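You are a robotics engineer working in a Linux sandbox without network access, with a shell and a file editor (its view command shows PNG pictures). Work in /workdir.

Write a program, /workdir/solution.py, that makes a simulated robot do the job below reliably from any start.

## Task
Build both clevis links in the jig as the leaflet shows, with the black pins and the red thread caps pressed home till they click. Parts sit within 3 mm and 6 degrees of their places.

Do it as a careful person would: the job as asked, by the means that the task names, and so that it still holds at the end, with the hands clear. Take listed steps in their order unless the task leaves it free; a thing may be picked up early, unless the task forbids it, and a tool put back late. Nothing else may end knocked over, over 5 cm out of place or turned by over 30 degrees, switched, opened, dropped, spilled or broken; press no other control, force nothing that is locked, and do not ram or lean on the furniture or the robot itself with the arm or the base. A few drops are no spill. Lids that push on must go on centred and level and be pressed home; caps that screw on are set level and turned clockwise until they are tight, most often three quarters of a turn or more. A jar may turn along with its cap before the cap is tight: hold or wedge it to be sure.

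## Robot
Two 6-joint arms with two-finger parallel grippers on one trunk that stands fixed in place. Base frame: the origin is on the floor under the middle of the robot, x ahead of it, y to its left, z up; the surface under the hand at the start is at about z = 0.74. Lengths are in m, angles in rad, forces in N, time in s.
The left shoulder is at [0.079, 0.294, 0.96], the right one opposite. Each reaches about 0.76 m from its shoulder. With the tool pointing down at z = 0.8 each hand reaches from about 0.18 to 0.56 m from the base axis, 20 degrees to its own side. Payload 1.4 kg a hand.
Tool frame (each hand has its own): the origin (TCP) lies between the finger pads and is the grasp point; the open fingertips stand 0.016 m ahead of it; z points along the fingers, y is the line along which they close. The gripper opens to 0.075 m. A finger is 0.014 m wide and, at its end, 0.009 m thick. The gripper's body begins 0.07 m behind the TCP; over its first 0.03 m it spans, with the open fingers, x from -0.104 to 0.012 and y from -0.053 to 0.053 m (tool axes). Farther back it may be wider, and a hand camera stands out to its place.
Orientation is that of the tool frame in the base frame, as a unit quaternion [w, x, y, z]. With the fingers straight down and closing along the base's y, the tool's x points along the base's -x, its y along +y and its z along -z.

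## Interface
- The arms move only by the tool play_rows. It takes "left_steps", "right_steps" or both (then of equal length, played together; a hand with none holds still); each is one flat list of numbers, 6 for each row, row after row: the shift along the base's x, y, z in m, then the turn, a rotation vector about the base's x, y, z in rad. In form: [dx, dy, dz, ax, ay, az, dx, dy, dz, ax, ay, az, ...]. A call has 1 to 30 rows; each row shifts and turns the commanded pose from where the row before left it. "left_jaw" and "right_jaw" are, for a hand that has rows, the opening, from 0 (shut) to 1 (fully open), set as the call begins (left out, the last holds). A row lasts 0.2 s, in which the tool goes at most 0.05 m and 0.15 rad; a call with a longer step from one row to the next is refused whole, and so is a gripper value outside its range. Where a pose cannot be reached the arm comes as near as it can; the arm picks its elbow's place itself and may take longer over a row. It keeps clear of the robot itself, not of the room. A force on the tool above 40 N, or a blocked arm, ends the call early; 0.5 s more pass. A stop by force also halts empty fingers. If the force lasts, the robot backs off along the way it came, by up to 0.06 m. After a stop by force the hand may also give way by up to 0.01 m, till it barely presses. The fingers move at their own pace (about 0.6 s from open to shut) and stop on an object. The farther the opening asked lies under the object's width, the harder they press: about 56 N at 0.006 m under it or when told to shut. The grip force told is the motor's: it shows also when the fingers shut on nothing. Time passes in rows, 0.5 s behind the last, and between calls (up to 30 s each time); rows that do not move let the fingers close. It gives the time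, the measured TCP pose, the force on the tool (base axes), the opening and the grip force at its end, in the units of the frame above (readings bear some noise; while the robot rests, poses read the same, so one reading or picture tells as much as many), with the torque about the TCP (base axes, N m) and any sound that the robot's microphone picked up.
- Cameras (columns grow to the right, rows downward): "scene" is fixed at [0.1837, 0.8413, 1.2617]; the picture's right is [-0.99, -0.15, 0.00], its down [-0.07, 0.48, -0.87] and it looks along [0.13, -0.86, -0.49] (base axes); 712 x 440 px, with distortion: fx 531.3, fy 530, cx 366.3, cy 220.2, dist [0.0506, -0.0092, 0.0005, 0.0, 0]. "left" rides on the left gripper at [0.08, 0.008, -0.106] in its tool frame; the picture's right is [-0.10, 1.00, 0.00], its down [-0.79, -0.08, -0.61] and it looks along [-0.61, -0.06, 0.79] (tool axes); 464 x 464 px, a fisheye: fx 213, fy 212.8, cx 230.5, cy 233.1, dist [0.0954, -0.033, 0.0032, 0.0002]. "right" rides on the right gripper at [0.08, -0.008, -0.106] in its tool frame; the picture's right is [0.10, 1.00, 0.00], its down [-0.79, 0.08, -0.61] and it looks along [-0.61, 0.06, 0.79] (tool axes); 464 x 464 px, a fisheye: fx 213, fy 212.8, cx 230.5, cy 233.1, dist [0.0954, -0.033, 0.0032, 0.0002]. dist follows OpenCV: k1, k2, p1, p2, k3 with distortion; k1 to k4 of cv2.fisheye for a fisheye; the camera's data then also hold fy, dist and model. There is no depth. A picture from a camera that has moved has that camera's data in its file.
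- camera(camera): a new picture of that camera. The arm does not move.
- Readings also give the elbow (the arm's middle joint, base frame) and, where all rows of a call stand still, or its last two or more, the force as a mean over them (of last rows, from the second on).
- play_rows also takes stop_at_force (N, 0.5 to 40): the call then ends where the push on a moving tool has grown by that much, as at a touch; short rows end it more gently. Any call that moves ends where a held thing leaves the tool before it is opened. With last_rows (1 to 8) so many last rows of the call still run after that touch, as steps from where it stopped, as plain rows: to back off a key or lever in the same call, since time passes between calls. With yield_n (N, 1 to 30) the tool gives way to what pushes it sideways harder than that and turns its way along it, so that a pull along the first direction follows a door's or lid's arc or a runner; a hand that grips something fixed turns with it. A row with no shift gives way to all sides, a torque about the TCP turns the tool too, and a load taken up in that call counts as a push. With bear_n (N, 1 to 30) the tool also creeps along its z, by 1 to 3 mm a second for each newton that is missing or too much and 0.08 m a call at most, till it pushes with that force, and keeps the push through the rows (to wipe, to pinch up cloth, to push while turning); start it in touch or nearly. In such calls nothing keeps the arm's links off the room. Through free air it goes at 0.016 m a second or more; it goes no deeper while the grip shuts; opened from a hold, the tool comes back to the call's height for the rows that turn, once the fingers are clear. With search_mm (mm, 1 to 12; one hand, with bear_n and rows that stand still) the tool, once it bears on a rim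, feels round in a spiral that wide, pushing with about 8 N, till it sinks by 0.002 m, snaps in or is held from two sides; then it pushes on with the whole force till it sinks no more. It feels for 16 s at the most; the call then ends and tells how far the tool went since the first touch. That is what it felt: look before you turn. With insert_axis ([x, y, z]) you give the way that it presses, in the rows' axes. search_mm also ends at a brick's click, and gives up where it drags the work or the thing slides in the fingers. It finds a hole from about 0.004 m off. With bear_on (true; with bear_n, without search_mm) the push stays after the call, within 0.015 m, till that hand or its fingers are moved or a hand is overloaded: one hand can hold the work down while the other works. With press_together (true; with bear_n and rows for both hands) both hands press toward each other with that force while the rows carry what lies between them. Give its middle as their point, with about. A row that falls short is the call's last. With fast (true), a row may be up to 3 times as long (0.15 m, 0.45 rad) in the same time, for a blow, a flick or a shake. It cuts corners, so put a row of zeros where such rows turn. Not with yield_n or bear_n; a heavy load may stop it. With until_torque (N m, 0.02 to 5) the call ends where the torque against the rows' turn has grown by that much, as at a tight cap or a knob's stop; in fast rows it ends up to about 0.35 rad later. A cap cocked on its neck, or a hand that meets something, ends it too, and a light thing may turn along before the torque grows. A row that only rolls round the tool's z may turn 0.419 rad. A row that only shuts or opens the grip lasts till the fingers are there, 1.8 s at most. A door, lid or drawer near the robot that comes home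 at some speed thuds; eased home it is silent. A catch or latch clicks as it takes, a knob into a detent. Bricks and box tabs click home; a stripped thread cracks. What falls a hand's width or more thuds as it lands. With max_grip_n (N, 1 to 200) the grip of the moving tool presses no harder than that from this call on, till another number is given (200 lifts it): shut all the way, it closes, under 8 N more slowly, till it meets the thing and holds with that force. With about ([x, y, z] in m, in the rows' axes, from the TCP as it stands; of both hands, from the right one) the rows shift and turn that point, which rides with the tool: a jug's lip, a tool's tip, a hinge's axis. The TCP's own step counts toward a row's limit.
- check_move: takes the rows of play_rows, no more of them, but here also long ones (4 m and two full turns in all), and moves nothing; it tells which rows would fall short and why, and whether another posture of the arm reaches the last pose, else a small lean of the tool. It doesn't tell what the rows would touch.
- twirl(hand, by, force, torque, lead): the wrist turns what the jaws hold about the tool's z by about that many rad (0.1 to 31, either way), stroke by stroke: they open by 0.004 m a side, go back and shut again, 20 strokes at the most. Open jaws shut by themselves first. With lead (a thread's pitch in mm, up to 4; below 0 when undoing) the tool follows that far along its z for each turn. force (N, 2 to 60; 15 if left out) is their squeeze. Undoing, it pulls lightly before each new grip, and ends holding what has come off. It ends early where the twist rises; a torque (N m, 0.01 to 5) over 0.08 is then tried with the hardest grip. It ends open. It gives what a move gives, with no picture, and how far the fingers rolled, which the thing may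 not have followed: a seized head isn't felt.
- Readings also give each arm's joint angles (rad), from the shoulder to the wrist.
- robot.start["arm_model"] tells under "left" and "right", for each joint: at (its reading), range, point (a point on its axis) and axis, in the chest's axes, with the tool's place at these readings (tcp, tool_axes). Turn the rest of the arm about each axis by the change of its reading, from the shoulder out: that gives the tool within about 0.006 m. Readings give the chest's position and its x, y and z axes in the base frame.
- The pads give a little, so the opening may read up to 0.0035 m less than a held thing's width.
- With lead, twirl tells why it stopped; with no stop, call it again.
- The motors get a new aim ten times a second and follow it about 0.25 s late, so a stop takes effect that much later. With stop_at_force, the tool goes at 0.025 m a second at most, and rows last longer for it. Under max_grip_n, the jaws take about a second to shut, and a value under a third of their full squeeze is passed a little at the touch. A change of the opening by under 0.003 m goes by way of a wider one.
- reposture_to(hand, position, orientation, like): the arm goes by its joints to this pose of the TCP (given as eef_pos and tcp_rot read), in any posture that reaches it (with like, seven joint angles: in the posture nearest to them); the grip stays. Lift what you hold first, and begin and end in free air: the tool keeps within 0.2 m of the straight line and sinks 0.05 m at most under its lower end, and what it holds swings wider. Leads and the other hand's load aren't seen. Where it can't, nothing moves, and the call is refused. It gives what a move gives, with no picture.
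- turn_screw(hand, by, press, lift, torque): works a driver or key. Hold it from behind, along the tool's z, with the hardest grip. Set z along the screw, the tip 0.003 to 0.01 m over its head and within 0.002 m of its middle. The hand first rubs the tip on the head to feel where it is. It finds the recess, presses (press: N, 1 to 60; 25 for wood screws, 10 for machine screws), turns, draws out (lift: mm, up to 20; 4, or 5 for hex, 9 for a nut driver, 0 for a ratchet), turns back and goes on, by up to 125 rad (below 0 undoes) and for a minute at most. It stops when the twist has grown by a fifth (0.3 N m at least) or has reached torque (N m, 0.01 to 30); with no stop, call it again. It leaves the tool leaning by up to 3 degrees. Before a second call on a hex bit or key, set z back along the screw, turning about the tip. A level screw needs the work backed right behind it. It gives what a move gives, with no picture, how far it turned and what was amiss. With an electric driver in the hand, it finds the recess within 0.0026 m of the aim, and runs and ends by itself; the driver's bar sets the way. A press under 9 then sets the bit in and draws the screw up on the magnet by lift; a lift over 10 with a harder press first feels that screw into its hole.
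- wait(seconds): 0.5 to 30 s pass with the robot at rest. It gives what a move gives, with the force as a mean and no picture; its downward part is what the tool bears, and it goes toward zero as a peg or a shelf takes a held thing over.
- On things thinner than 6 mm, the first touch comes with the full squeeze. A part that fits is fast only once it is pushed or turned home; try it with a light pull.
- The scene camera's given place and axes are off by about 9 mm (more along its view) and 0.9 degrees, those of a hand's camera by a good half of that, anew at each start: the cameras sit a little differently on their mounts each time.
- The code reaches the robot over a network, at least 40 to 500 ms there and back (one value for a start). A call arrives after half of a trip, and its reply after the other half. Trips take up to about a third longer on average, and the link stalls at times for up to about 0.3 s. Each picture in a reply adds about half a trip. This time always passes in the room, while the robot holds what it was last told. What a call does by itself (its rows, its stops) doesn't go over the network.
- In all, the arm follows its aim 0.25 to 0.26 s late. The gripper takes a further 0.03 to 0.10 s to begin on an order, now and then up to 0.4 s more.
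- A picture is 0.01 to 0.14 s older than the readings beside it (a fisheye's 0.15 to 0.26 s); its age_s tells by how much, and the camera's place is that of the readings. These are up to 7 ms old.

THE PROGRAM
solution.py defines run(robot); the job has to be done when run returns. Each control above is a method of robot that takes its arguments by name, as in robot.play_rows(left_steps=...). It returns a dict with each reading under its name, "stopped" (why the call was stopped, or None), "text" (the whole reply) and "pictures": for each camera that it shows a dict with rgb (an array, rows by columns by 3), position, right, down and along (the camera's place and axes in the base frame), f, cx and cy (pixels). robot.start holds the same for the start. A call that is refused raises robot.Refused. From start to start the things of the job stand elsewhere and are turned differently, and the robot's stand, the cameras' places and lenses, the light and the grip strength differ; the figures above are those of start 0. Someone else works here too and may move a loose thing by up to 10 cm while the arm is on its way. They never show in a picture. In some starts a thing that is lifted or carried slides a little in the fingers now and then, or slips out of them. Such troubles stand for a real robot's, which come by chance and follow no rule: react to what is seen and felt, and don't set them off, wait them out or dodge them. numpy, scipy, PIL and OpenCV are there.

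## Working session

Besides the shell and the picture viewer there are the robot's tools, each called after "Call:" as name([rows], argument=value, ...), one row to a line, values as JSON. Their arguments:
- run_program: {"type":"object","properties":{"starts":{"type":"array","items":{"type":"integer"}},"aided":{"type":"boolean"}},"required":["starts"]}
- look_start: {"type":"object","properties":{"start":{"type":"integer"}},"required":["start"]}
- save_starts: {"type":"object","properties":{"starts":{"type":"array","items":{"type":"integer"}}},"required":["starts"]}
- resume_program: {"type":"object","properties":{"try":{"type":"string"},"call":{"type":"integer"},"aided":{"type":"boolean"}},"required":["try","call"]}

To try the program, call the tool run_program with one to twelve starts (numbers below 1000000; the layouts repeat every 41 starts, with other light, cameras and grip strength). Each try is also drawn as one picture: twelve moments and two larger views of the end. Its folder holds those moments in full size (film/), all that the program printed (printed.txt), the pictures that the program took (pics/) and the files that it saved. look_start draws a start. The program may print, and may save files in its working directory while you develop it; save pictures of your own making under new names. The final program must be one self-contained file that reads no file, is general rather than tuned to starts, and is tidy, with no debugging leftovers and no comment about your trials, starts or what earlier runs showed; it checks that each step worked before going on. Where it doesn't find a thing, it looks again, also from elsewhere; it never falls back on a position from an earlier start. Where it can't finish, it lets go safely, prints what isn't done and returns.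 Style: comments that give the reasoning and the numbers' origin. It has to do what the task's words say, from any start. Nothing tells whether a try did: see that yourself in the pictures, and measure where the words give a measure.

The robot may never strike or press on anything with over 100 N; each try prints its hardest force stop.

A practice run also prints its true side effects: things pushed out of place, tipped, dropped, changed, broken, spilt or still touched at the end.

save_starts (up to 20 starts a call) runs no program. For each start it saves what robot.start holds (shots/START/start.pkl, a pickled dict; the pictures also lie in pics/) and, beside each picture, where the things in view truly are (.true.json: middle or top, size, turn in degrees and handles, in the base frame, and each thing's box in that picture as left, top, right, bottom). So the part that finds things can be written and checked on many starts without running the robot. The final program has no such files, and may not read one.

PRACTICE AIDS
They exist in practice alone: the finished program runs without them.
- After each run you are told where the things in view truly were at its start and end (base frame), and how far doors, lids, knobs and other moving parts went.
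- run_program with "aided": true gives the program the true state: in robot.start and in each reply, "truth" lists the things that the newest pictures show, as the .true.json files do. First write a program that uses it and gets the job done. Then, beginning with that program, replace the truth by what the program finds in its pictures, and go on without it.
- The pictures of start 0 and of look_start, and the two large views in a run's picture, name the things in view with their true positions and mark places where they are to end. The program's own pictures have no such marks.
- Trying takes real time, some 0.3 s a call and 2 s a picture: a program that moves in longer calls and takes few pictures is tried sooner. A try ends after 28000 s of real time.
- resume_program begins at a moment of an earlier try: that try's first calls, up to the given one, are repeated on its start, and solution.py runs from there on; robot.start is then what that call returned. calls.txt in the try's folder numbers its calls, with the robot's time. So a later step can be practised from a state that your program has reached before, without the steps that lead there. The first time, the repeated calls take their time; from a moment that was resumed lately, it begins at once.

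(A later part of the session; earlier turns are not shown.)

```bash
cd /workdir; cat src/35_calibration.py src/40_room.py src/45_arm.py
```

```text
# ---------------------------------------------------------------- where the hands truly are

def gravity_torques(hand, q):
    """What the arm's own weight (links of about 1.3, 1.0, 0.45, 0.4 and 0.7 kg) puts on each joint."""
    upper, fore, short = np.moveaxis(np.sin(link_angles(q)) * LINKS, -1, 0)
    mass = (forward(hand, q) @ (-0.04, 0, -0.1, 1))[..., :3] - shoulder(hand)
    out, aside, _ = np.moveaxis((rot(2, -MIRROR[hand] * q[..., 0]) @ mass[..., None])[..., 0], -1, 0)
    pitch = 0.4 * short + 0.7 * (out - 0.02 - upper - fore)
    elbow = pitch + 2.05 * fore
    return 9.81 * np.stack([0 * out, elbow + 3.2 * upper, elbow, pitch, 0.7 * MIRROR[hand] * aside, 0 * out], -1)


class Calibration:
    """A Kalman filter over what makes the readings differ from the truth, fed by sightings of the jig.

    For each arm it holds six numbers each for the joints' offsets, their give under the arm's weight, their play,
    the arm's seat on the trunk and the camera's seat on the hand; then the jig's x, y, z and turn."""

    GIVE = np.array([0, 0.0006, 0.0015, 0.003, 0.003, 0])       # rad per N m
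    PLAY = np.array([0, 0, 0, 0.003, 0.003, 0])                 # rad, to the side that the weight pulls
    FOOTING = np.array([0.009, 0.003, 0.003, 0.01, 0.01, 0])    # m and rad, as found on these arms

    def __init__(self):
        self.forget()

    def forget(self):
        arm = np.r_[np.full(6, 0.025), self.GIVE * 0.6, self.PLAY * 0.4, self.FOOTING, np.full(6, 0.01)]
        usual = np.r_[np.zeros(6), self.GIVE, self.PLAY, np.zeros(12)]
        self.x = np.r_[usual, usual, 0.33, 0, TABLE + PLATE[2] * MM, 0]
        self.cov = np.diag(np.r_[arm, arm, 0.05, 0.05, 0.001, 0.2] ** 2)
        self.seat = {hand: camera_mount(hand) for hand in HANDS}

    @staticmethod
    def own(hand):
        return slice(0, 30) if hand == "left" else slice(30, 60)

    def jig(self, x=None):
        x = self.x if x is None else x
        return pose(x[60:63], rot(2, x[63]))

    def mount(self, hand, x=None):
        return self.seat[hand] @ twist((self.x if x is None else x)[self.own(hand)][24:])

    def footing(self, hand, x=None):
        return pose(shoulder(hand)) @ twist((self.x if x is None else x)[self.own(hand)][18:24]) @ pose(-shoulder(hand))

    def error(self, hand, q, x=None):
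        offset, give, play = (self.x if x is None else x)[self.own(hand)][:18].reshape(3, 6)
        torque = gravity_torques(hand, q)
        return offset + give * torque + play * np.tanh(torque / 0.1)

    def tool(self, hand, q, x=None):
        return self.footing(hand, x) @ forward(hand, q + self.error(hand, q, x))

    def joints(self, hand, T):
        """The joint readings at which the tool truly is at T, and the room that the joints have left."""
        true, room = inverse(hand, inv(self.footing(hand)) @ T)
        q = true - self.error(hand, true - self.error(hand, true))
        straight = np.minimum(q[..., 2], true[..., 2]) - ELBOW_ZERO - LEAST_BEND
        within = np.minimum(q - JOINT_LOW, JOINT_HIGH - q).min(-1)
        return q, np.where(room < -LEAST_BEND, room, np.minimum(within, straight))

    def camera(self, hand, q, x=None):
        return self.tool(hand, q, x) @ self.mount(hand, x)

    def set_seat(self, hand, seat, cov):
        self.seat[hand] = seat
        part = slice(self.own(hand).stop - 6, self.own(hand).stop)
        self.cov[part, part] = cov

    def set_jig(self, T):
        """Start from a rough pose of the jig."""
        place = [60, 61, 63]
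        self.x[place] = *T[:2, 3], heading(T[:3, 0])
        self.cov[place, place] = np.array([0.012, 0.012, 0.04]) ** 2

    def expect(self, hand, q):
        """The jig's pose in the camera's frame, how it changes with the state, and its scatter."""
        def seen(x):
            return inv(self.camera(hand, q, x)) @ self.jig(x)

        T = seen(self.x)
        J = np.zeros((6, 64))
        for i in np.r_[self.own(hand), 60:64]:
            if self.cov[i, i] > 0:
                J[:, i] = untwist(inv(T) @ seen(self.x + 1e-5 * np.eye(64)[i])) * 1e5
        # What no parameter explains is about 0.7 mm and 0.15 degrees at the fingers.
        return T, J, spread(0.7, 0.15, about=inv(self.mount(hand) @ T)[:3, 3])

    def update(self, hand, q, seen, cov):
        before = self.x
        for _ in range(2):
            T, J, scatter = self.expect(hand, q)
            gain = self.cov @ J.T @ np.linalg.inv(J @ self.cov @ J.T + cov + scatter)
            self.x = before + gain @ (untwist(inv(T) @ seen) + J @ (self.x - before))
        self.cov = self.cov - gain @ J @ self.cov

    def graze(self, hand, q, ray):
        """Learn from a line of sight (camera's axes) that grazes the slab's edge, which it does to 1.5 mm."""
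        def miss(x):
            T = self.camera(hand, q, x)
            return np.cross(unit(T[:3, :3] @ ray * (1, 0, 1)), SLAB_FOOT * MM - T[:3, 3])[1]

        J = np.array([miss(x) - miss(self.x) for x in self.x + 1e-5 * np.eye(64)]) * 1e5
        variance = J @ self.cov @ J + (1.5 * MM) ** 2
        if miss(self.x) ** 2 < 9 * variance:
            gain = self.cov @ J / variance
            self.x, self.cov = self.x - gain * miss(self.x), self.cov - np.outer(gain, J @ self.cov)


# ---------------------------------------------------------------- room for the hand

def finger_points():
    """Points on one finger, from its pad (y = 0) outward; rows: z, values of x, thickness. It touches things
    sooner than its outline suggests: as a block 14 mm wide at the tip, with a heel 11.5 mm above that."""
    cuts = [(16, (7, 2, -2.5, -7), 9), (10, (7, -7), 9), (4.5, (7, -14, -20, -27, -33.5), 9), (-5, (7, -44), 9),
            (-12, (7, -52), 11), (-21, (7, -62), 17), (-30, (7, -72), 21), (-42, (7, -86), 22), (-56, (7, -102), 22)]
    return np.array([(x, y, z) for z, xs, thick in cuts for y in (0, thick) for x in xs]) * MM


FINGER = finger_points()
OUTSIDES = np.tile((FINGER[:, 1] > 0) & ((FINGER[:, 2] < 0) | (FINGER[:, 2] > 0.015)), 2)
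# The body as the robot's data bound it, the wrist behind it, and the camera on its bracket.
BODY = np.vstack([box(np.linspace(-104, 12, 7), np.linspace(-53, 53, 7), (-68,)),
                  box((-104, -46, 12), (-53, 0, 53), (-100,)), lathe([(48, -150), (48, -220)], at=(-44, 0, 0), n=10),
                  box((30, 50), (-10, 10), (-112,)), box((72, 104), (-20, 0, 20), (-116,)),
                  box((88,), (-20, 0, 20), (-100, -132))]) * MM
# The corners that the robot's own check for meeting itself goes by.
CORNERS = np.vstack([box((-20, -68), (-52, 52), (-68,)), box((-104, 12), (-25, 25), (-70,)),
                     box((-104,), (-48, 48), (-100,)), box((-94,), (-16, 16), (-150,)),
                     box((74, 88, 102), (-18, 18), (-116,)), box((88,), (-18, 18), (-102, -130))]) * MM
EYE, PAD = np.array([0.08, 0, -0.106]), np.array([0, 0, 0.011])      # the camera, and where the pads hold
SLAB_EDGE = np.array([0.165, 0.868])        # its front and its top, as that check has them
SLAB_UNDERSIDE = 0.788      # that check has 0.795, but goes by the command, which lies somewhat over the tool
MAP_CORNER, MAP_SIZE = np.array([0.1, -0.64]), (760, 1280)      # the map of heights has cells of 1 mm


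def fingers(T, opening):
    own = FINGER + np.multiply.outer(np.asarray(opening) / 2, (0, 1, 0))[..., None, :]
    own = np.concatenate([own, own * (1, -1, 1)], -2)
    return own @ np.swapaxes(T[..., :3, :3], -1, -2) + T[..., None, :3, 3]


def gap_to_robot(hand, T, q, opening):
    """The least distance of the hand from the slab and from its own arm's foot: both where it truly
    is (T), and where the robot's own check takes it to be by the joint readings q."""
    P = np.concatenate([points for at in (T, forward(hand, q))
                        for points in (act(at, CORNERS), fingers(at, opening)[..., OUTSIDES, :])], -2)
    foot = np.maximum(np.linalg.norm(P[..., :2] - shoulder(hand)[:2], axis=-1) - 0.06, P[..., 2] - 1.03)
    return np.maximum(np.minimum((P[..., ::2] - SLAB_EDGE).max(-1), foot), SLAB_UNDERSIDE - P[..., 2]).min(-1)


def cells(P):
    return np.clip(np.rint((P[..., :2] - MAP_CORNER) / MM).astype(np.int32), 0, np.subtract(MAP_SIZE, 1))


class Room:
    """How high things stand over each spot of the table, with 1, 4 and 10 mm to spare round them."""

    def __init__(self, things, walls):
        top = np.full(MAP_SIZE, TABLE, np.float32)
        pieces = [act(T, corners) for shape, T in things for corners in shape.corners]
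        for P in sorted(pieces, key=lambda P: P[:, 2].max()):
            cv2.fillConvexPoly(top, cv2.convexHull(cells(P)[:, ::-1].copy()), float(P[:, 2].max()))
        self.tight, self.near, self.wide = (cv2.dilate(top, np.ones((n, n), np.uint8)) for n in (3, 9, 21))
        # A pin that stands on its tip falls at the least touch, so it is given a wide berth if that can be had.
        self.walls, self.by_pins = walls, np.zeros_like(top)
        for shape, T in things:
            if shape is PIN and T[2, 2] > 0.9 and T[2, 3] < TABLE + 24 * MM:
                cv2.circle(self.by_pins, cells(T[:3, 3])[::-1].tolist(), 26, TABLE + 50 * MM, -1)

    @staticmethod
    def gap(heights, P):
        return (P[..., 2] - heights[tuple(np.moveaxis(cells(P), -1, 0))]).min(-1)

    def travel_gap(self, hand, T, q, opening, load):
        P = np.concatenate([act(T, np.vstack([BODY, load])), fingers(T, opening)], -2)
        # A standing pin, the tallest part, may have been put anywhere meanwhile.
        return np.min([self.gap(self.wide, P), self.gap(self.walls, P), P[..., 2].min(-1) - TABLE - 40 * MM,
                       gap_to_robot(hand, T, q, opening)], 0)


# ---------------------------------------------------------------- moving an arm

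FULL_OPENING = 0.075
# A joint only moves once its command leads it by about so much (rad): friction over stiffness.
DEAD_BAND = np.array([4, 7, 8, 8, 5, 4]) * 1e-3
STIFFNESS = np.array([80, 80, 80, 10, 10, 10.0])        # N m per rad, from the forces read under a known lead
# Shaking the joints, ever less, leaves them in the middle of that band and halves the miss to 0.6 mm.
# The wrist is shaken against the shoulder and the elbow, so that the fingertips hardly move.
SHAKE = np.outer(np.r_[np.linspace(2.2, 0.7, 8) * np.tile((1, -1), 4), 0], DEAD_BAND * (1, 1, 1, -1, 1, 1))
NO_LOAD = np.zeros((0, 3))


class Trouble(Exception):
    """A step did not go as it should."""


class Short(Trouble):
    """The robot kept the arm from meeting itself, and so from getting where it was told."""


class Arm:
    """One arm. Poses given to it and told by it are true ones, as far as the calibration knows."""

    def __init__(self, robot, hand, calibration, sounds):
        self.robot, self.hand, self.calibration, self.sounds = robot, hand, calibration, sounds
        self.note(robot.start)
        self.aim = self.read                # the commanded pose, kept in step with the robot's
        self.droop = np.zeros(6)            # how far the joints come to rest from their command
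        self.table_colour = self.seen = None

    def note(self, reply):
        w, x, y, z = reply[self.hand + "_tcp_rot"]
        self.read = pose(reply[self.hand + "_eef_pos"], Rotation.from_quat([x, y, z, w]).as_matrix())
        self.q = inverse(self.hand, self.read)[0]
        self.width = reply[self.hand + "_gripper_width"]

    def listen(self, reply):
        self.sounds += re.findall("snap|click|pop", str(reply.get("heard", "")))

    def pose(self):
        return self.calibration.tool(self.hand, self.q)

    def joints(self, T):
        return self.calibration.joints(self.hand, T)[0]

    def play(self, commands, jaw=None):
        """Send one row for each commanded pose, or more where a step is too long for one."""
        rows, aim, how = [], self.aim, {}
        for T in commands:
            step = step_between(aim, T)
            count = int(max(np.linalg.norm(step[:3]) / 0.049, np.linalg.norm(step[3:]) / 0.148)) + 1
            for left in range(count, 0, -1):
                # The robot keeps four decimals of a row, so the aim is tracked with just those.
                rows.append((step_between(aim, T) / left).round(4))
                aim = stepped(aim, rows[-1])
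        if jaw is not None:
            how[self.hand + "_jaw"] = float(np.clip(jaw / FULL_OPENING, 0, 1))
        for i in range(0, len(rows), 30):
            try:
                reply = self.robot.play_rows(**{self.hand + "_steps": np.ravel(rows[i:i + 30]).tolist()}, **how)
            except self.robot.Refused as refusal:
                raise Trouble(f"a move was refused: {refusal}") from refusal
            self.note(reply)
            self.listen(reply)
            if reply["stopped"]:
                self.aim = self.read
                raise Trouble(f"the {self.hand} arm was stopped: {reply['stopped']}")
            if "out of reach" in reply["text"]:
                # The robot went on from as near as it got. A few millimetres are made up by the moves that follow.
                self.aim = self.command(self.q)
                if i + 30 < len(rows) or np.linalg.norm(self.aim[:3, 3] - aim[:3, 3]) > 0.015:
                    raise Short(f"the {self.hand} arm fell short of a pose")
                return
        self.aim = aim

    def command(self, q):
        return forward(self.hand, np.clip(q + self.droop, JOINT_LOW + 0.005, JOINT_HIGH - 0.005))

    def follow(self, path, jaw=None, learn=0.25, shake=False):
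        """Go through these joint readings, leading each joint by its friction. The share `learn` of what
        is missed at the end counts as droop from then on; it has to be 0 if something is touched."""
        path = np.vstack([self.q, path])
        lead, commands = np.zeros(6), []
        for a, b in zip(path, path[1:]):
            lead = np.clip(0.6 * DEAD_BAND * (b - a) / 0.003 + lead, -0.6 * DEAD_BAND, 0.6 * DEAD_BAND)
            commands.append(self.command(b + lead))
        commands += [self.command(path[-1] + by) for by in SHAKE if shake]
        # A picture is a quarter of a second old; the still row lets the arm come to rest before one.
        self.play(commands + commands[-1:], jaw)
        self.droop += learn * np.clip(path[-1] - self.q, -0.02, 0.02)

    def straight(self, A, B, step):
        """Joint readings along the straight line from pose A to pose B."""
        move = step_between(A, B)
        count = int(max(np.linalg.norm(move[:3]) / step, np.linalg.norm(move[3:]) / 0.14)) + 1
        return list(self.joints(np.array([stepped(A, move * (i + 1) / count) for i in range(count)])))

    def line(self, *poses, step=0.03, **how):
        poses = (self.pose(),) + poses
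        self.follow([q for A, B in zip(poses, poses[1:]) for q in self.straight(A, B, step)], **how)

    def settle(self, T, tolerance, clearance=0.005):
        """Come to rest at T within these tolerances (mm); tells whether that worked. With little clearance under
        the fingertips the joints are shaken higher up, and the table may be met up to 3 mm sooner than reckoned."""
        droop = self.droop.copy()
        for slack in (1, 1.4, 2, 3):
            if clearance > 0.012:
                self.line(T, step=0.006, learn=0.5, shake=True)
            else:
                self.line(raised(T, 5 * MM), step=0.008, learn=0.5 * (slack == 1), shake=True)
                self.line(T, step=0.0025, learn=0.5)
            miss = step_between(self.pose(), T)[:3] / MM
            say("settle", miss, clearance / MM)  #dbg
            miss[2] += np.clip(-miss[2], 0, np.clip(3 - clearance / MM, 0, 2))
            if np.linalg.norm(miss / tolerance) < slack:
                return True
            if slack > 1 and np.linalg.norm(miss) > 6:
                break
        self.droop = droop      # something holds the fingers back, so what they missed was no droop
        return False

    def lead(self, q, force, point):
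        """How far the commands have to lead the joints for a point on the tool to push with this force."""
        at = act(forward(self.hand, q + 1e-4 * np.eye(7, 6, -1)), [point])[:, 0]
        return (at[1:] - at[0]) @ force * 1e4 / STIFFNESS

    def press(self, T, force, point, rows=4):
        """Head for T and build up a push there. Leading each joint by its own share keeps the soft wrist
        from bending aside, as it would if the tool were only told to go deeper."""
        start, q = self.q, self.joints(T)
        with suppress(Short):       # the commands may lie where the arm could not be; it then pushes less
            self.follow(np.linspace(start, q + self.lead(q, force, point), rows + 1)[1:], learn=0)

    def relax(self):
        self.play([self.command(self.q)] * 2)

    def grip(self, opening):
        self.play([self.aim] * 2, opening)

    def rise(self, height):
        with suppress(Short):       # the slab may be in the way; the next route leads round it
            self.line(raised(self.pose(), height), step=0.011)

    def to_robot(self, q):
        return gap_to_robot(self.hand, self.calibration.tool(self.hand, q), q, self.width)

    def climb(self, low, high):
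        """The poses between a low one and one aloft: none, or a detour round the slab's edge."""
        def least_gap(corners):
            poses = [low, *corners, high]
            return self.to_robot(np.array([q for A, B in zip(poses, poses[1:]) for q in self.straight(A, B, 0.006)])).min()

        enough = min(self.to_robot(self.joints(np.array([low, high]))).min(), 0) - MM
        detours = [[]] + [[pose((away, 0, up * away)) @ low, pose((away, 0, 0)) @ high]
                          for away in (0.01, 0.02, 0.04, 0.06) for up in (1, 0)]
        return next((corners for corners in detours if least_gap(corners) > enough), [])

    def aloft(self, T, height):
        """T raised to a height; drawn toward the shoulder where it would be out of reach, or away from the slab."""
        ways = unit((shoulder(self.hand) - T[:3, 3]) * (1, 1, 0)), (1, 0, 0)
        options = pose(np.multiply.outer(np.arange(12) * 0.01, ways).reshape(-1, 3)) @ raised(T, max(0, height - T[2, 3]))
        q, slack = self.calibration.joints(self.hand, options)
        return options[np.argmax((slack > 0.02) * (1 + (gap_to_robot(self.hand, options, q, self.width) > 0)))]

    def swing(self, A, B, pull):
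        """Poses from A to B by way of the joints, so that the wrist never winds up. The tool stays
        as high as on the straight line, and is drawn toward the shoulder by pull halfway."""
        t = np.linspace(0, 1, 61)[:, None]
        poses = self.calibration.tool(self.hand, self.joints(A) * (1 - t) + self.joints(B) * t)
        poses[:, 2, 3] = np.maximum(poses[:, 2, 3], np.linspace(A[2, 3], B[2, 3], len(t)))
        poses[:, :2, 3] += pull * np.sin(np.pi * t) * unit(shoulder(self.hand)[:2] - poses[:, :2, 3])
        return poses

    def route(self, T, room, opening, load):
        """Joint readings that lead up, and from there to T over everything on the table, as low as 12 mm
        to spare allow: a load that slips falls less far."""
        here, best = self.pose(), (-np.inf, None)
        for height in (0.80, 0.82, 0.84, 0.87, 0.90, 0.94, 0.98):
            for pull in (0, 0.05, -0.04, 0.1):
                poses = self.swing(self.aloft(here, height), self.aloft(T, height), pull)
                q, slack = self.calibration.joints(self.hand, poses)
                gap = min(room.travel_gap(self.hand, poses, q, opening, load).min(), 12 * MM)
                if gap > best[0] + MM and (slack[1:] > -0.1).all():
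                    best = gap, poses
            if best[0] > 11 * MM:
                break
        poses = best[1]
        if poses is None:
            raise Trouble(f"the {self.hand} arm finds no way")
        steps = np.array([step_between(P, Q) for P, Q in zip(poses, poses[1:])])
        rows = np.r_[0, np.maximum(np.linalg.norm(steps[:, :3], axis=1) / 0.043,
                                   np.linalg.norm(steps[:, 3:], axis=1) / 0.132).cumsum()]
        marks = np.linspace(0, rows[-1], int(rows[-1]) + 2)[1:]
        path = list(np.array([np.interp(marks, rows, joint) for joint in self.joints(poses).T]).T)
        # The arm cuts corners, so it is given a row to catch up at each.
        up, ups, downs = [], [here, *self.climb(here, poses[0]), poses[0]], [T, *self.climb(T, poses[-1]), poses[-1]][::-1]
        if not np.allclose(poses[0], here, atol=2 * MM):
            for A, B in zip(ups, ups[1:]):
                up += self.straight(A, B, 0.03) + [self.joints(B)]
        if not np.allclose(poses[-1], T, atol=2 * MM):
            for A, B in zip(downs, downs[1:]):
                path += path[-1:] + self.straight(A, B, 0.025)
        return up, path

    def travel(self, T, room, jaw=None, load=NO_LOAD):
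        """Go to T. If the robot turns the arm aside on the way, back away from the robot and try once more."""
        for last in (False, True):
            up, onward = self.route(T, room, max(self.width, jaw or 0), load)
            try:
                if up and self.to_robot(self.q) < 0.02:
                    # Rows are steps, so after a rise that falls short the rest would sweep over the table.
                    self.follow(up)
                    up = []
                return self.follow(up + onward, jaw)
            except Short:
                if self.to_robot(self.q) < 0.02:
                    self.line(pose((0.03, 0, 0.004)) @ self.pose(), step=0.01)
                if last:
                    raise

    def look(self):
        reply = self.robot.camera(camera=self.hand)
        self.listen(reply)
        self.seen = view = View(reply["pictures"][self.hand])
        view.hand, view.q, view.width = self.hand, self.q, self.width
        if self.table_colour is not None:
            view.balance(self.table_colour)
        place_view(self.calibration, view)
        return view
```

```bash
cd /workdir; cat src/50_scene.py src/55_find.py
```

```text
# ---------------------------------------------------------------- the first look round

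# Tool poses for the left hand (x, y, z, yaw, tilt) and its opening; the right hand mirrors them.
# Together they show the whole table within reach, and the jig with the wrist in many postures.
SURVEY = [(0.29, 0.32, 0.92, 0, -15, 0.02), (0.46, 0.31, 0.92, 0, 15, 0.075), (0.36, 0.24, 0.90, -85, 0, 0.075),
          (0.36, 0.10, 0.87, -100, 0, 0.02), (0.46, 0.12, 0.92, -20, 20, 0.075), (0.34, 0.04, 0.87, 30, -5, 0.02),
          (0.31, 0.14, 0.90, -10, -15, 0.02)]
PARKING = (0.29, 0.33, 1.08, 5, 25)


def own_side(hand, x, y, z, yaw, tilt):
    side = -MIRROR[hand]
    return pose((x, side * y, z), tool_axes(side * yaw * DEG, tilt * DEG))


def find_seat(hand, views):
    """The camera's true place on the hand, from the fingers' outlines at several openings."""
    mount = camera_mount(hand)
    # The given place is off by some 5 mm, more along the view, and by half a degree.
    T, cov = inv(mount), spread((5, 5, 9), 0.6, mount[:3, :3], mount[:3, 3])
    for view in views:
        view.T, view.screens = np.eye(4), []
        found = fit(view, finger_outlines(view.width), T, cov, trials=3000)
        if found.match > 0.7:
            T, cov = found.T, found.cov + spread(0.1, 0.05)
    return inv(T), spread(0.3, 0.6, about=T[:3, 3])


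def plain_sight(view, things=()):
    """A mask of the pixels that show neither the robot nor one of these things, given as (shape, pose)."""
    hidden = silhouette(view, gripper(view.width), view.tool)
    hidden[np.flatnonzero(hidden[:, 231])[0] + 10:] = 1
    coarse = np.dstack(np.indices(hidden.shape)[::-1])[2::4, 2::4]
    behind = SLAB.hides(view.T[:3, 3], view.T[:3, 3] + view.ray(coarse.reshape(-1, 2)), 3 * MM)
    hidden |= cv2.resize(np.uint8(behind).reshape(coarse.shape[:2]), hidden.shape[::-1])
    hidden = cv2.dilate(hidden, np.ones((5, 5), np.uint8))
    for shape, T in things:
        hidden |= silhouette(view, shape, T)
    frame = view.inside(np.dstack(np.indices(hidden.shape)[::-1]), 10)
    return np.uint8(frame & (cv2.dilate(hidden, np.ones((5, 5), np.uint8)) == 0))


def top_view(views, images, masks, points):
    """The mean of the images at these points of the room, near cameras counting most; 0 where none sees."""
    total, weights = 0, 1e-3
    for view, image, mask in zip(views, images, masks):
        uv, ray = view.project(points), points - view.T[:3, 3]
        weight = sample(mask, uv, cv2.INTER_NEAREST) * (0.1 / (ray * ray).sum(-1)) ** 4
        total, weights = total + weight * sample(image, uv), weights + weight
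    return (total / weights).astype(np.float32)


def rough_jig(views):
    """The jig's pose but for a half turn: where a dark oblong of its size lies on the bright table."""
    cell = 0.004
    xs, ys = np.arange(0.14, 0.70, cell), np.arange(-0.42, 0.46, cell)
    points = grid(xs, ys, TABLE + PLATE[2] * MM)
    dark = top_view(views, [np.clip(4 - view.rgb.mean(-1) / 30, -1, 1) for view in views],
                    [plain_sight(view) for view in views], points)
    best = (-1, None)
    local = grid(np.arange(-42, 43) * cell, np.arange(-42, 43) * cell, 0)
    for yaw in np.arange(-90, 90, 3) * DEG:
        beyond = (np.abs(local @ rot(2, yaw))[..., :2] - PLATE[:2] * MM).max(-1)
        inner, outer = (-0.02 < beyond) & (beyond < 0), (0 < beyond) & (beyond < 0.016)
        score = cv2.filter2D(dark, -1, inner / inner.sum() - outer / outer.sum(), borderType=cv2.BORDER_CONSTANT)
        i = np.unravel_index(score.argmax(), score.shape)
        best = max(best, (score[i], pose(points[i], rot(2, yaw))), key=lambda entry: entry[0])
    return best[1]


def table_colour(views):
    """The colour of the bare table, which fills most of these pictures' upper halves."""
    pixels = np.vstack([view.rgb[40:200:4, 110:350:4].reshape(-1, 3) for view in views])
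    grey = pixels.mean(1)
    return np.median(pixels[(grey > np.percentile(grey, 60)) & (grey <= np.percentile(grey, 90))], axis=0)


def place_view(calibration, view):
    view.T = calibration.camera(view.hand, view.q)
    view.tool, view.jig = calibration.tool(view.hand, view.q), None
    view.screens = [(gripper(view.width + 2 * MM), view.tool, MM), (SLAB, np.eye(4), 3 * MM)]


def sight_jig(calibration, view, screens=(), learn=True):
    """Fit the jig in a picture; if it shows well, the calibration may learn from it.
    view.jig is then the jig's pose as this picture has it, else None."""
    T, J, scatter = calibration.expect(view.hand, view.q)
    place_view(calibration, view)
    cov = J @ calibration.cov @ J.T + 3 * scatter
    found = fit(view, JIG, calibration.jig(), cov, screens,
                trials=4000 if np.trace(cov[:3, :3]) > 1e-4 else 500)
    if found.match > 0.65 and found.length > (350 if np.trace(cov[:3, :3]) > 1e-4 else 150):
        seen = inv(view.T) @ found.T
        if learn:
            calibration.update(view.hand, view.q, seen, found.cov)
            place_view(calibration, view)
        view.jig = view.T @ seen
    return found


def sight_slab(calibration, views):
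    """The jig alone leaves it open by a centimetre where it stands from the robot; the slab's edge settles that."""
    sightings = []
    for view in views:
        place_view(calibration, view)
        view.screens = view.screens[:1]
        found = fit(view, SLAB_RIM, np.eye(4), spread((8, 0, 0.5), (0, 0, 0.8), about=view.T[:3, 3]))
        if found.match > 0.7 and found.length > 100:
            points = act(inv(view.T) @ found.T, Outline(view, SLAB_RIM, found.T).P)
            sightings += [(found.match, view, points[i * len(points) // 5]) for i in (1, 4)]
    for _, view, ray in sorted(sightings, key=lambda entry: -entry[0]):
        calibration.graze(view.hand, view.q, ray)


def calibrate(calibration, views):
    for hand in HANDS:
        calibration.set_seat(hand, *find_seat(hand, [view for view in views if view.hand == hand]))
    for view in views:
        place_view(calibration, view)
    T = rough_jig(views)
    # The nearest pictures tell which way round the jig lies: its two nests differ in length.
    views = sorted(views, key=lambda view: np.linalg.norm(view.T[:3, 3] - T[:3, 3]))
    turns = [T, T @ pose(R=rot(2, np.pi))]
    votes = [sum(fit(view, JIG, turn, spread(8, 2), trials=4000).match for view in views[:3]) for turn in turns]
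    T = turns[np.argmax(votes)]
    calibration.set_jig(T)
    sightings = {hand: 0 for hand in HANDS}
    for view in views:
        sight_jig(calibration, view)
        sightings[view.hand] += view.jig is not None
    sight_slab(calibration, views)
    for view in views:
        place_view(calibration, view)
    return min(sightings.values()) >= 3


# ---------------------------------------------------------------- finding the loose parts

def resting(height, tilt=0, axis=1):
    return pose((0, 0, height * MM), rot(axis, tilt * DEG))


# The ways a part can rest on the table, the usual one first. A pin may also lean with its head on a ledge.
RESTS = {"blue": [resting(4.5)], "green": [resting(4.5)], "fork": [resting(11.9), resting(12.3, 90, 0)],
         "bush": [resting(5.5), resting(5.5, 180), resting(8.5, 73)],
         "pin": [resting(21.5), resting(7.6, 82), resting(12, 67), resting(21.5, 180)],
         "cap": [resting(8.2, 90), resting(11), resting(11, 180)]}
# What stands out by its colour, seen from above: its height, and stretches of x with their half-widths (mm).
PATCHES = {"blue": (5, [(-62, 62, 9)]), "green": (5, [(-50, 50, 9)]), "fork": (14, [(-20, 0, 12), (10, 33, 6)]),
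           "bush": (8, [(0, 0, 9.5)]), "pin": (35, [(0, 0, 9)]), "cap": (12, [(0, 0, 9.5)]),
           "rack": (12, [(0, 52, 22)])}
PATCH_MIDDLE = {"pin": (0, 0, 14.5 * MM), "fork": (20 * MM, 0, 0)}      # elsewhere it is the origin
CELL = 0.002
TABLE_AREA = ((0.168, 0.80), (-0.50, 0.50))
TABLE_AXES = np.arange(0.17, 0.95, 0.005), np.arange(-0.7, 0.7, 0.005)


def around(point, reach):
    """A window of the table; a part that was moved may lie a little under the slab."""
    return [(max(value - reach, low - 0.05), min(value + reach, high + 0.05))
            for value, (low, high) in zip(point, TABLE_AREA)]


def likeness(view, kind, jig=None):
    """How much each pixel looks like a kind of thing (-1 to 1). Ratios of colours ignore shadows.
    With the jig's pose, forks and pins are told from its plate too."""
    red, green, blue = np.moveaxis(np.log(np.maximum(cv2.GaussianBlur(view.rgb, (0, 0), 0.7), 0) + 15), -1, 0)
    warm, leafy, light = red - blue, green - (red + blue) / 2, (red + green + blue) / 3 - np.float32(np.log(195))
    tests = {"blue": [(-warm - 0.5) / 0.15], "green": [(leafy - 0.2) / 0.1], "cap": [(red - green - 0.5) / 0.15],
             "bush": [(warm - 0.25) / 0.12, (0.55 - red + green) / 0.1], "rack": [(warm - 0.2) / 0.1],
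             "pin": [(-light - 0.7) / 0.2, (0.4 - np.abs(warm + 0.1)) / 0.1, (0.2 - leafy) / 0.1],
             "fork": [(-warm - 0.1) / 0.09, (warm + 0.5) / 0.1, (light + 1.0) / 0.2],
             "table": [np.clip((warm + 0.08) / 0.2, -0.6, 0.6)]}[kind]
    if jig is not None:
        # The jig's plate is about as blue as a fork and as dark as a pin; there they show by being lighter and darker.
        plate = silhouette(view, JIG, jig)
        inner = cv2.erode(plate, np.ones((7, 7), np.uint8)) > 0
        if inner.any():
            ground = np.uint8(np.clip(80 * np.where(inner, light, np.median(light[inner])) + 210, 0, 255))
            lighter = light - (cv2.medianBlur(ground, 51) - 210.0) / 80
            contrast = (lighter - 0.25) / 0.1 if kind == "fork" else (-lighter - 0.25) / 0.1
            rim = cv2.dilate(plate, np.ones((7, 7), np.uint8)) > 0
            tests[0] = np.where(inner, contrast, np.where(rim, np.minimum(tests[0], contrast), tests[0]))
            tests[0][cv2.dilate(silhouette(view, FITTINGS, jig), np.ones((3, 3), np.uint8)) > 0] = 0
    return np.clip(np.min(tests, 0), -1, 1).astype(np.float32)


def patch_kernel(kind, yaw):
    """Averages the colour score over a part's patch, less its mean in a band round it."""
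    reach = 60 if kind == "rack" else 46 if kind in ("blue", "green", "fork") else 13
    axis = np.arange(-reach, reach + 1) * CELL / MM
    x, y, _ = np.moveaxis(grid(axis, axis, 0) @ rot(2, yaw), -1, 0)
    y = np.maximum(np.abs(y) - 63, 0) if kind == "rack" else y
    beyond = np.min([np.hypot(x - np.clip(x, a, b), y) - half for a, b, half in PATCHES[kind][1]], 0)
    inner, outer = beyond < 0, (beyond > 6) & (beyond < 13)
    return (inner / inner.sum() - outer / outer.sum()) / 2


def patches(kind, views, masks, window, jig=None, height=None):
    """Scores and poses (at the patch's height) of the spots that have a kind's colour and size, best first."""
    points = grid(*(np.arange(a, b, CELL) for a, b in window), TABLE + (height or PATCHES[kind][0]) * MM)
    seen = top_view(views, (likeness(view, kind, jig) for view in views), masks, points)
    yaws = {"fork": np.arange(0, 360, 12), "blue": np.arange(0, 180, 6), "green": np.arange(0, 180, 6),
            "rack": np.arange(0, 180, 5)}.get(kind, np.zeros(1)) * DEG
    scores = np.array([cv2.filter2D(seen, -1, patch_kernel(kind, yaw), borderType=cv2.BORDER_CONSTANT) for yaw in yaws])
    best = scores.max(0)
    peaks = np.argwhere((best > 0.3) & (best == cv2.dilate(best, np.ones((11, 11), np.uint8))))
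    found = [(best[i, j], pose(points[i, j], rot(2, yaws[scores[:, i, j].argmax()]))) for i, j in peaks]
    return sorted(found, key=lambda entry: -entry[0])[:12]


def is_upright(kind, T):
    """Whether a round part stands on one of its ends, so that its turn does not show."""
    return kind in ("bush", "pin", "cap") and abs(T[2, 2]) > 0.9


def on_table(kind, T, shift, turn, lift=0.1):
    """The covariance of a part that rests on something level. A lying pin may lean on a ledge,
    and so may a fork that has fallen onto something."""
    leans = kind == "pin" and not is_upright(kind, T) or kind == "fork" and T[2, 3] > TABLE + 17 * MM
    tilt = 6 if leans else 0.7
    return spread((shift, shift, lift + 2 * leans), (tilt, tilt, 0 if is_upright(kind, T) else turn), T[:3, :3].T,
                  PATCH_MIDDLE.get(kind, (0, 0, 0)))


def clear_views(views, masks, point, count):
    """The nearest views that show a point and what is round it."""
    rings = point + lathe([(0.012, 0), (0.028, 0)], n=8)
    ranked = []
    for view, mask in zip(views, masks):
        shown = sample(mask, view.project(rings)[None])[0]
        if shown[:8].mean() > 0.6:
            ranked.append((np.linalg.norm(view.T[:3, 3] - point) / shown.mean() ** 2, view))
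    return [view for _, view in sorted(ranked, key=lambda entry: entry[0])[:count]]


def fit_all(views, shape, T, cov, screens=(), trials=600):
    """One pose from several pictures; each picture's own place is good to about a millimetre."""
    fits = []
    for view in views:
        fits.append(fit(view, shape, T, cov, screens, trials))
        if fits[-1].match < 0.45:
            break
        T, cov, trials = fits[-1].T, fits[-1].cov + spread((1.5, 1.5, 0), 0.3, T[:3, :3].T), 400
    return Fit(T, cov, np.mean([f.match for f in fits]), fits[0].length, np.mean([f.support for f in fits]))


def convincing(kind, found, colour):
    """colour, match and support each run from 0 to 1; the limits lie between the sums of parts and of clutter."""
    return colour + found.match + found.support > {"pin": 1.9, "fork": 1.6, "cap": 1.9}.get(kind, 1.7)


def identify(kind, views, spot, floors, screens):
    """Try the ways in which a part could rest so that its patch lies at the spot; return the best fit."""
    best, merit = Fit(spot, None), 0
    mark = PATCH_MIDDLE.get(kind, (0, 0, 0))
    shift, trials = (6, 4000) if kind == "fork" else (4, 500)
    for rest in RESTS[kind]:
        even = is_upright(kind, rest) or kind in NESTS
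        for floor, yaw in product(floors, [0] if even else [0, 180] if kind == "fork" else range(0, 360, 30)):
            T = pose((0, 0, floor), spot[:3, :3] @ rot(2, yaw * DEG)) @ rest
            # The patch was placed at a guessed height; it truly lies somewhere along that line of sight.
            T[:2, 3] += views[0].on_level(views[0].project(spot[:3, 3]), act(T, mark)[2])[:2] - act(T, mark)[:2]
            found = fit_all(views, SHAPES[kind], T, on_table(kind, T, shift, 10), screens, trials)
            # An unusual way of lying has to fit clearly better.
            worth = found.match + found.support - (0 if rest is RESTS[kind][0] else 0.15)
            if worth > merit:
                best, merit = found, worth
        if merit > (1.1 if kind == "fork" else 1.5):
            break
    return best


def find_walls(table):
    """A map of heights for the leaflet at the back and a wall at the side, from the map of how much the
    table's colour shows; both are bluer than it."""
    cell, (xs, ys) = 0.005, TABLE_AXES
    points = grid(xs, ys, TABLE)
    x, y, _ = np.moveaxis(grid(*(MAP_CORNER[i] + np.arange(MAP_SIZE[i]) * MM for i in (0, 1)), 0), -1, 0)
    heights = np.zeros(MAP_SIZE, np.float32)
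    for side in (1, -1):
        across = table[(xs > 0.3) & (xs < 0.6)].mean(0)[::side]
        drop = np.convolve(across, np.repeat([-1 / 6, 1 / 6], 6), "same") * (ys > 0.42) * (ys < 0.66)
        if drop.max() > 0.25:
            heights[side * y > ys[drop.argmax()] - 0.01] = 2
    # The leaflet is 0.42 m wide and leans back by some 25 degrees; 22 are allowed for.
    best, local = (0, 0, None), grid(np.arange(-36, 37) * cell, np.arange(-50, 51) * cell, 0)
    for yaw in np.arange(-40, 41, 2) * DEG:
        depth, along, _ = np.moveaxis(local @ rot(2, yaw), -1, 0)
        board = (np.abs(along) < 0.21) & (depth > 0) & (depth < 0.06)
        round_it = (np.abs(along) < 0.24) & (np.abs(depth) < 0.06) & ~board
        score = cv2.filter2D(table, -1, round_it / round_it.sum() - board / board.sum()) * (xs > 0.45)[:, None]
        i = np.unravel_index(score.argmax(), score.shape)
        best = max(best, (score[i], yaw, points[i]), key=lambda entry: entry[0])
    score, yaw, foot = best
    if score > 0.1:
        depth, along, _ = np.moveaxis((np.dstack([x, y, 0 * x]) - foot) @ rot(2, yaw), -1, 0)
        board = (np.abs(along) < 0.225) & (depth > -0.01)
        heights[board] = np.maximum(heights[board], TABLE + np.minimum(2.5 * (depth[board] + 0.01), 0.25))
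    return heights


class Part:
    def __init__(self, kind, T):
        self.kind, self.T, self.shape = kind, T, SHAPES[kind]
        self.seen_in = None                 # the picture that last showed it
        self.way_out = np.zeros(3)          # if it is stuck halfway in its seat, the shift that frees it
        self.failures = 0
        self.sure = 0.0                     # how much speaks for a cap's being this way round

    def turn_round(self):
        self.T, self.sure = self.T @ pose(R=rot(0, np.pi)), abs(self.sure)

    def middle(self):
        return act(self.T, PATCH_MIDDLE.get(self.kind, (0, 0, 0)))

    def floor(self):
        return act(self.T, np.vstack(self.shape.corners))[:, 2].min()

    def core(self):
        """Points along the part's middle, about a centimetre apart."""
        ends = {"blue": (-60, 60), "green": (-48, 48), "fork": (0, 50), "pin": (-16, 14.5)}.get(self.kind, (0, 0))
        axis = UP if self.kind == "pin" else (1, 0, 0)
        return act(self.T, np.outer(np.linspace(*ends, round((ends[1] - ends[0]) / 10) + 1) * MM, axis))

    def covers(self, points, margin):
        return np.linalg.norm(self.core()[:, None, :2] - np.reshape(points, (-1, 3))[:, :2], axis=-1).min() < margin


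class World:
    """What is known of the things on the table. Poses of seated parts are kept in the jig's frame."""

    def __init__(self, calibration, views):
        self.calibration, self.loose, self.seated, self.rack = calibration, [], {}, None
        self.hints = {kind: [] for kind in SHAPES}      # (weight, point): where a missing part may be
        self.find_rack(views, [plain_sight(view, self.fixed()) for view in views], TABLE_AREA)
        table = top_view(views, (likeness(view, "table") for view in views),
                         (plain_sight(view, self.fixed()) for view in views), grid(*TABLE_AXES, TABLE))
        # A median over 55 mm wipes the loose parts out of this map.
        self.table = cv2.medianBlur(np.uint8(128 + 127 * table), 11) / 127 - 1
        self.walls = find_walls(self.table)

    def find_rack(self, views, masks, window):
        for _, spot in patches("rack", views, masks, window)[:2]:
            near = clear_views(views, masks, spot[:3, 3], 3)
            turns = [raised(spot, TABLE - spot[2, 3]) @ turn for turn in (np.eye(4), pose((0.052, 0, 0), rot(2, np.pi)))]
            fits = [fit_all(near, RACK, T, spread((6, 6, 0.4), (0.3, 0.3, 3))) for T in turns if near]
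            found = max(fits, key=lambda found: found.support, default=None)
            if found and found.match > 0.7 and found.length > 200:
                self.rack = found.T
                return

    def track_rack(self, view, mask, window):
        """The rack is loose too, and may have been moved."""
        if self.rack is None or np.linalg.norm(self.rack[:2, 3] - np.mean(window, 1)) > 0.17:
            return
        found = fit(view, RACK, self.rack, spread((4, 4, 0.4), (0.3, 0.3, 1.5)))
        say("rack m%.2f l%d" % (found.match, found.length), fmt(step_between(self.rack, found.T)))  #dbg
        if found.match > 0.65 and found.length > 150:
            self.rack = found.T
        else:
            self.find_rack([view], [mask], around(self.rack[:3, 3], 0.25))

    def fixed(self):
        jig = self.calibration.jig()
        return ([(JIG, jig)] + [(part.shape, jig @ part.T) for part in self.seated.values()]
                + [(RACK, self.rack)] * (self.rack is not None))

    def parts(self, kind):
        return [part for part in self.loose if part.kind == kind]

    def beside(self, parts, margin):
        """The loose parts of other kinds that come within the margin of these."""
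        return [other for other in self.loose
                if any(other.kind != part.kind and other.covers(part.core(), margin) for part in parts)]

    def fallen_on(self, parts):
        """The pins that have toppled onto these parts, or against them."""
        return [pin for pin in self.beside(parts, 0.014) if pin.kind == "pin" and not is_upright("pin", pin.T)]

    def things(self, *without):
        return self.fixed() + [(part.shape, part.T) for part in self.loose if part not in without]

    def room(self, *without):
        return Room(self.things(*without), self.walls)

    def notice(self, views, window=TABLE_AREA, dropped=None):
        """Bring the list of loose parts up to date with what these pictures show of a window of the table.
        Forks and pins hardly stand out from the jig, so only a kind that was dropped is looked for on it."""
        jig = self.calibration.jig()
        hiding = [(part.shape, jig @ part.T) for part in self.seated.values()]
        plain = [plain_sight(view, hiding) for view in views]
        if len(views) == 1:
            self.track_rack(views[0], plain[0], window)
        off_jig, off_rack = ([plain_sight(view, things) for view in views]
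                             for things in (hiding + self.fixed()[:1], self.fixed()[1:]))
        screens = [(shape, T, 0) for shape, T in self.fixed()[1:]]
        for part in list(self.loose):
            self.track(part, views, plain, window, screens)
        for kind in SHAPES:
            dull = kind in ("fork", "pin")
            masks = off_rack if kind == "bush" else off_jig if dull and kind != dropped else plain
            spots = [spot for height in ((None, 10) if kind == "pin" else (None,))
                     for spot in patches(kind, views, masks, window, jig if dull and kind == dropped else None, height)]
            # What topples or drops may come to lie on the jig, the rack or a bar.
            bars = [(part.shape, part.T) for part in self.loose if part.kind in NESTS and kind not in NESTS]
            floors = Room(self.fixed() + bars, self.walls).tight if spots else None
            for score, spot in spots:
                fresh = [part for part in self.loose if part.seen_in in views]
                near = clear_views(views, masks, spot[:3, 3], 2)
                wanted = (1 if kind in NESTS else 4) - sum(part.kind == kind for part in fresh + list(self.seated.values()))
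                if not wanted or not near or self.walls[tuple(cells(spot[:3, 3]))] > 0 or self.explained(spot, near[0], fresh):
                    continue
                under = np.unique(floors[tuple(cells(spot[:3, 3] + lathe([(0, 0), (0.012, 0)], n=8)).T)].round(3))
                found = identify(kind, near, spot, under[:2], screens)
                on_jig = dull and (np.abs((inv(jig) @ spot)[:2, 3]) < PLATE[:2] * MM).all()
                say("spot", kind, spot[:3, 3] / MM, "c%.2f m%.2f s%.2f" % (score, found.match, found.support), on_jig)  #dbg
                if convincing(kind, found, 0.45 if on_jig else score):
                    self.add(Part(kind, found.T), near[0])
                elif len(views) > 1:
                    self.hints[kind].append((score + found.match, spot[:3, 3]))
        for cap in self.parts("cap"):
            if cap.seen_in in views:
                self.orient(cap)

    def in_cradle(self, cap):
        return self.rack is not None and any(
            np.linalg.norm((self.rack @ cradle - cap.T)[:3, 3]) < 0.009 for cradle in CRADLES)

    def orient(self, cap):
        """A cap's outline is much the same either way round. In the rack its opening faces the block. Elsewhere
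        the end that shows is the open one if its middle is darker than its rim by more than a fifth."""
        view = cap.seen_in
        toward = unit(view.T[:3, 3] - cap.T[:3, 3]) @ cap.T[:3, 2]
        if self.in_cradle(cap):
            cap.sure = -9 * cap.T[:3, 2] @ self.rack[:3, 0]
        elif abs(toward) > 0.35:
            rings = [view.project(act(cap.T, lathe([(r, np.sign(toward) * 10.85)], n=12) * MM)) for r in (3, 7)]
            middle, rim = np.median(sample(view.rgb, rings)[..., 0], axis=1) + 10
            cap.sure -= np.sign(toward) * np.clip((np.log(rim / middle) - 0.23) / 0.1, -1, 1)
        say("orient", cap.T[:3, 3], cap.sure, toward, self.in_cradle(cap))  #dbg
        if cap.sure < 0:
            cap.turn_round()

    @staticmethod
    def explained(spot, view, parts):
        """Whether a patch belongs to one of these parts."""
        return any(part.shape.hides((inv(part.T) @ view.T)[:3, 3], act(inv(part.T), spot[None, :3, 3]), 3 * MM)[0]
                   for part in parts)

    def track(self, part, views, masks, window, screens):
        middle = part.middle()
        near = clear_views(views, masks, middle, 2)
        if not near or not all(a < value < b for value, (a, b) in zip(middle, window)):
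            return
        others = [(other.shape, other.T, 0) for other in self.loose if other is not part and other.covers(middle, 0.08)]
        found = fit_all(near, part.shape, part.T, on_table(part.kind, part.T, 4, 5), screens + others)
        points = np.array([middle]) + lathe([(0.006, 0)], n=8) if part.kind in ("pin", "bush", "cap") else part.core()
        colour = np.mean(sample(likeness(near[0], part.kind), near[0].project(points)[None]))
        if convincing(part.kind, found, 0.5 + 0.35 * colour):
            part.T, part.seen_in = found.T, near[0]
        elif colour < -0.8 and not any(shape.hides((inv(T) @ near[0].T)[:3, 3], act(inv(T), middle[None]))[0]
                                       for shape, T, _ in screens + others):
            self.loose.remove(part)

    def add(self, part, view):
        """A part that shows where another was thought to lie takes its place, unless that one is seated."""
        same = [other for other in self.loose if other.covers(part.core(), 0.012) and other.kind == part.kind]
        in_jig = act(inv(self.calibration.jig()), part.middle())
        if not (any(other.seen_in is view for other in same)
                or any(other.covers(in_jig, 0.013) and other.kind == part.kind for other in self.seated.values())):
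            part.seen_in, part.failures = view, max([other.failures for other in same], default=0)
            part.way_out = same[0].way_out if same else part.way_out
            self.loose = [other for other in self.loose if other not in same] + [part]
```

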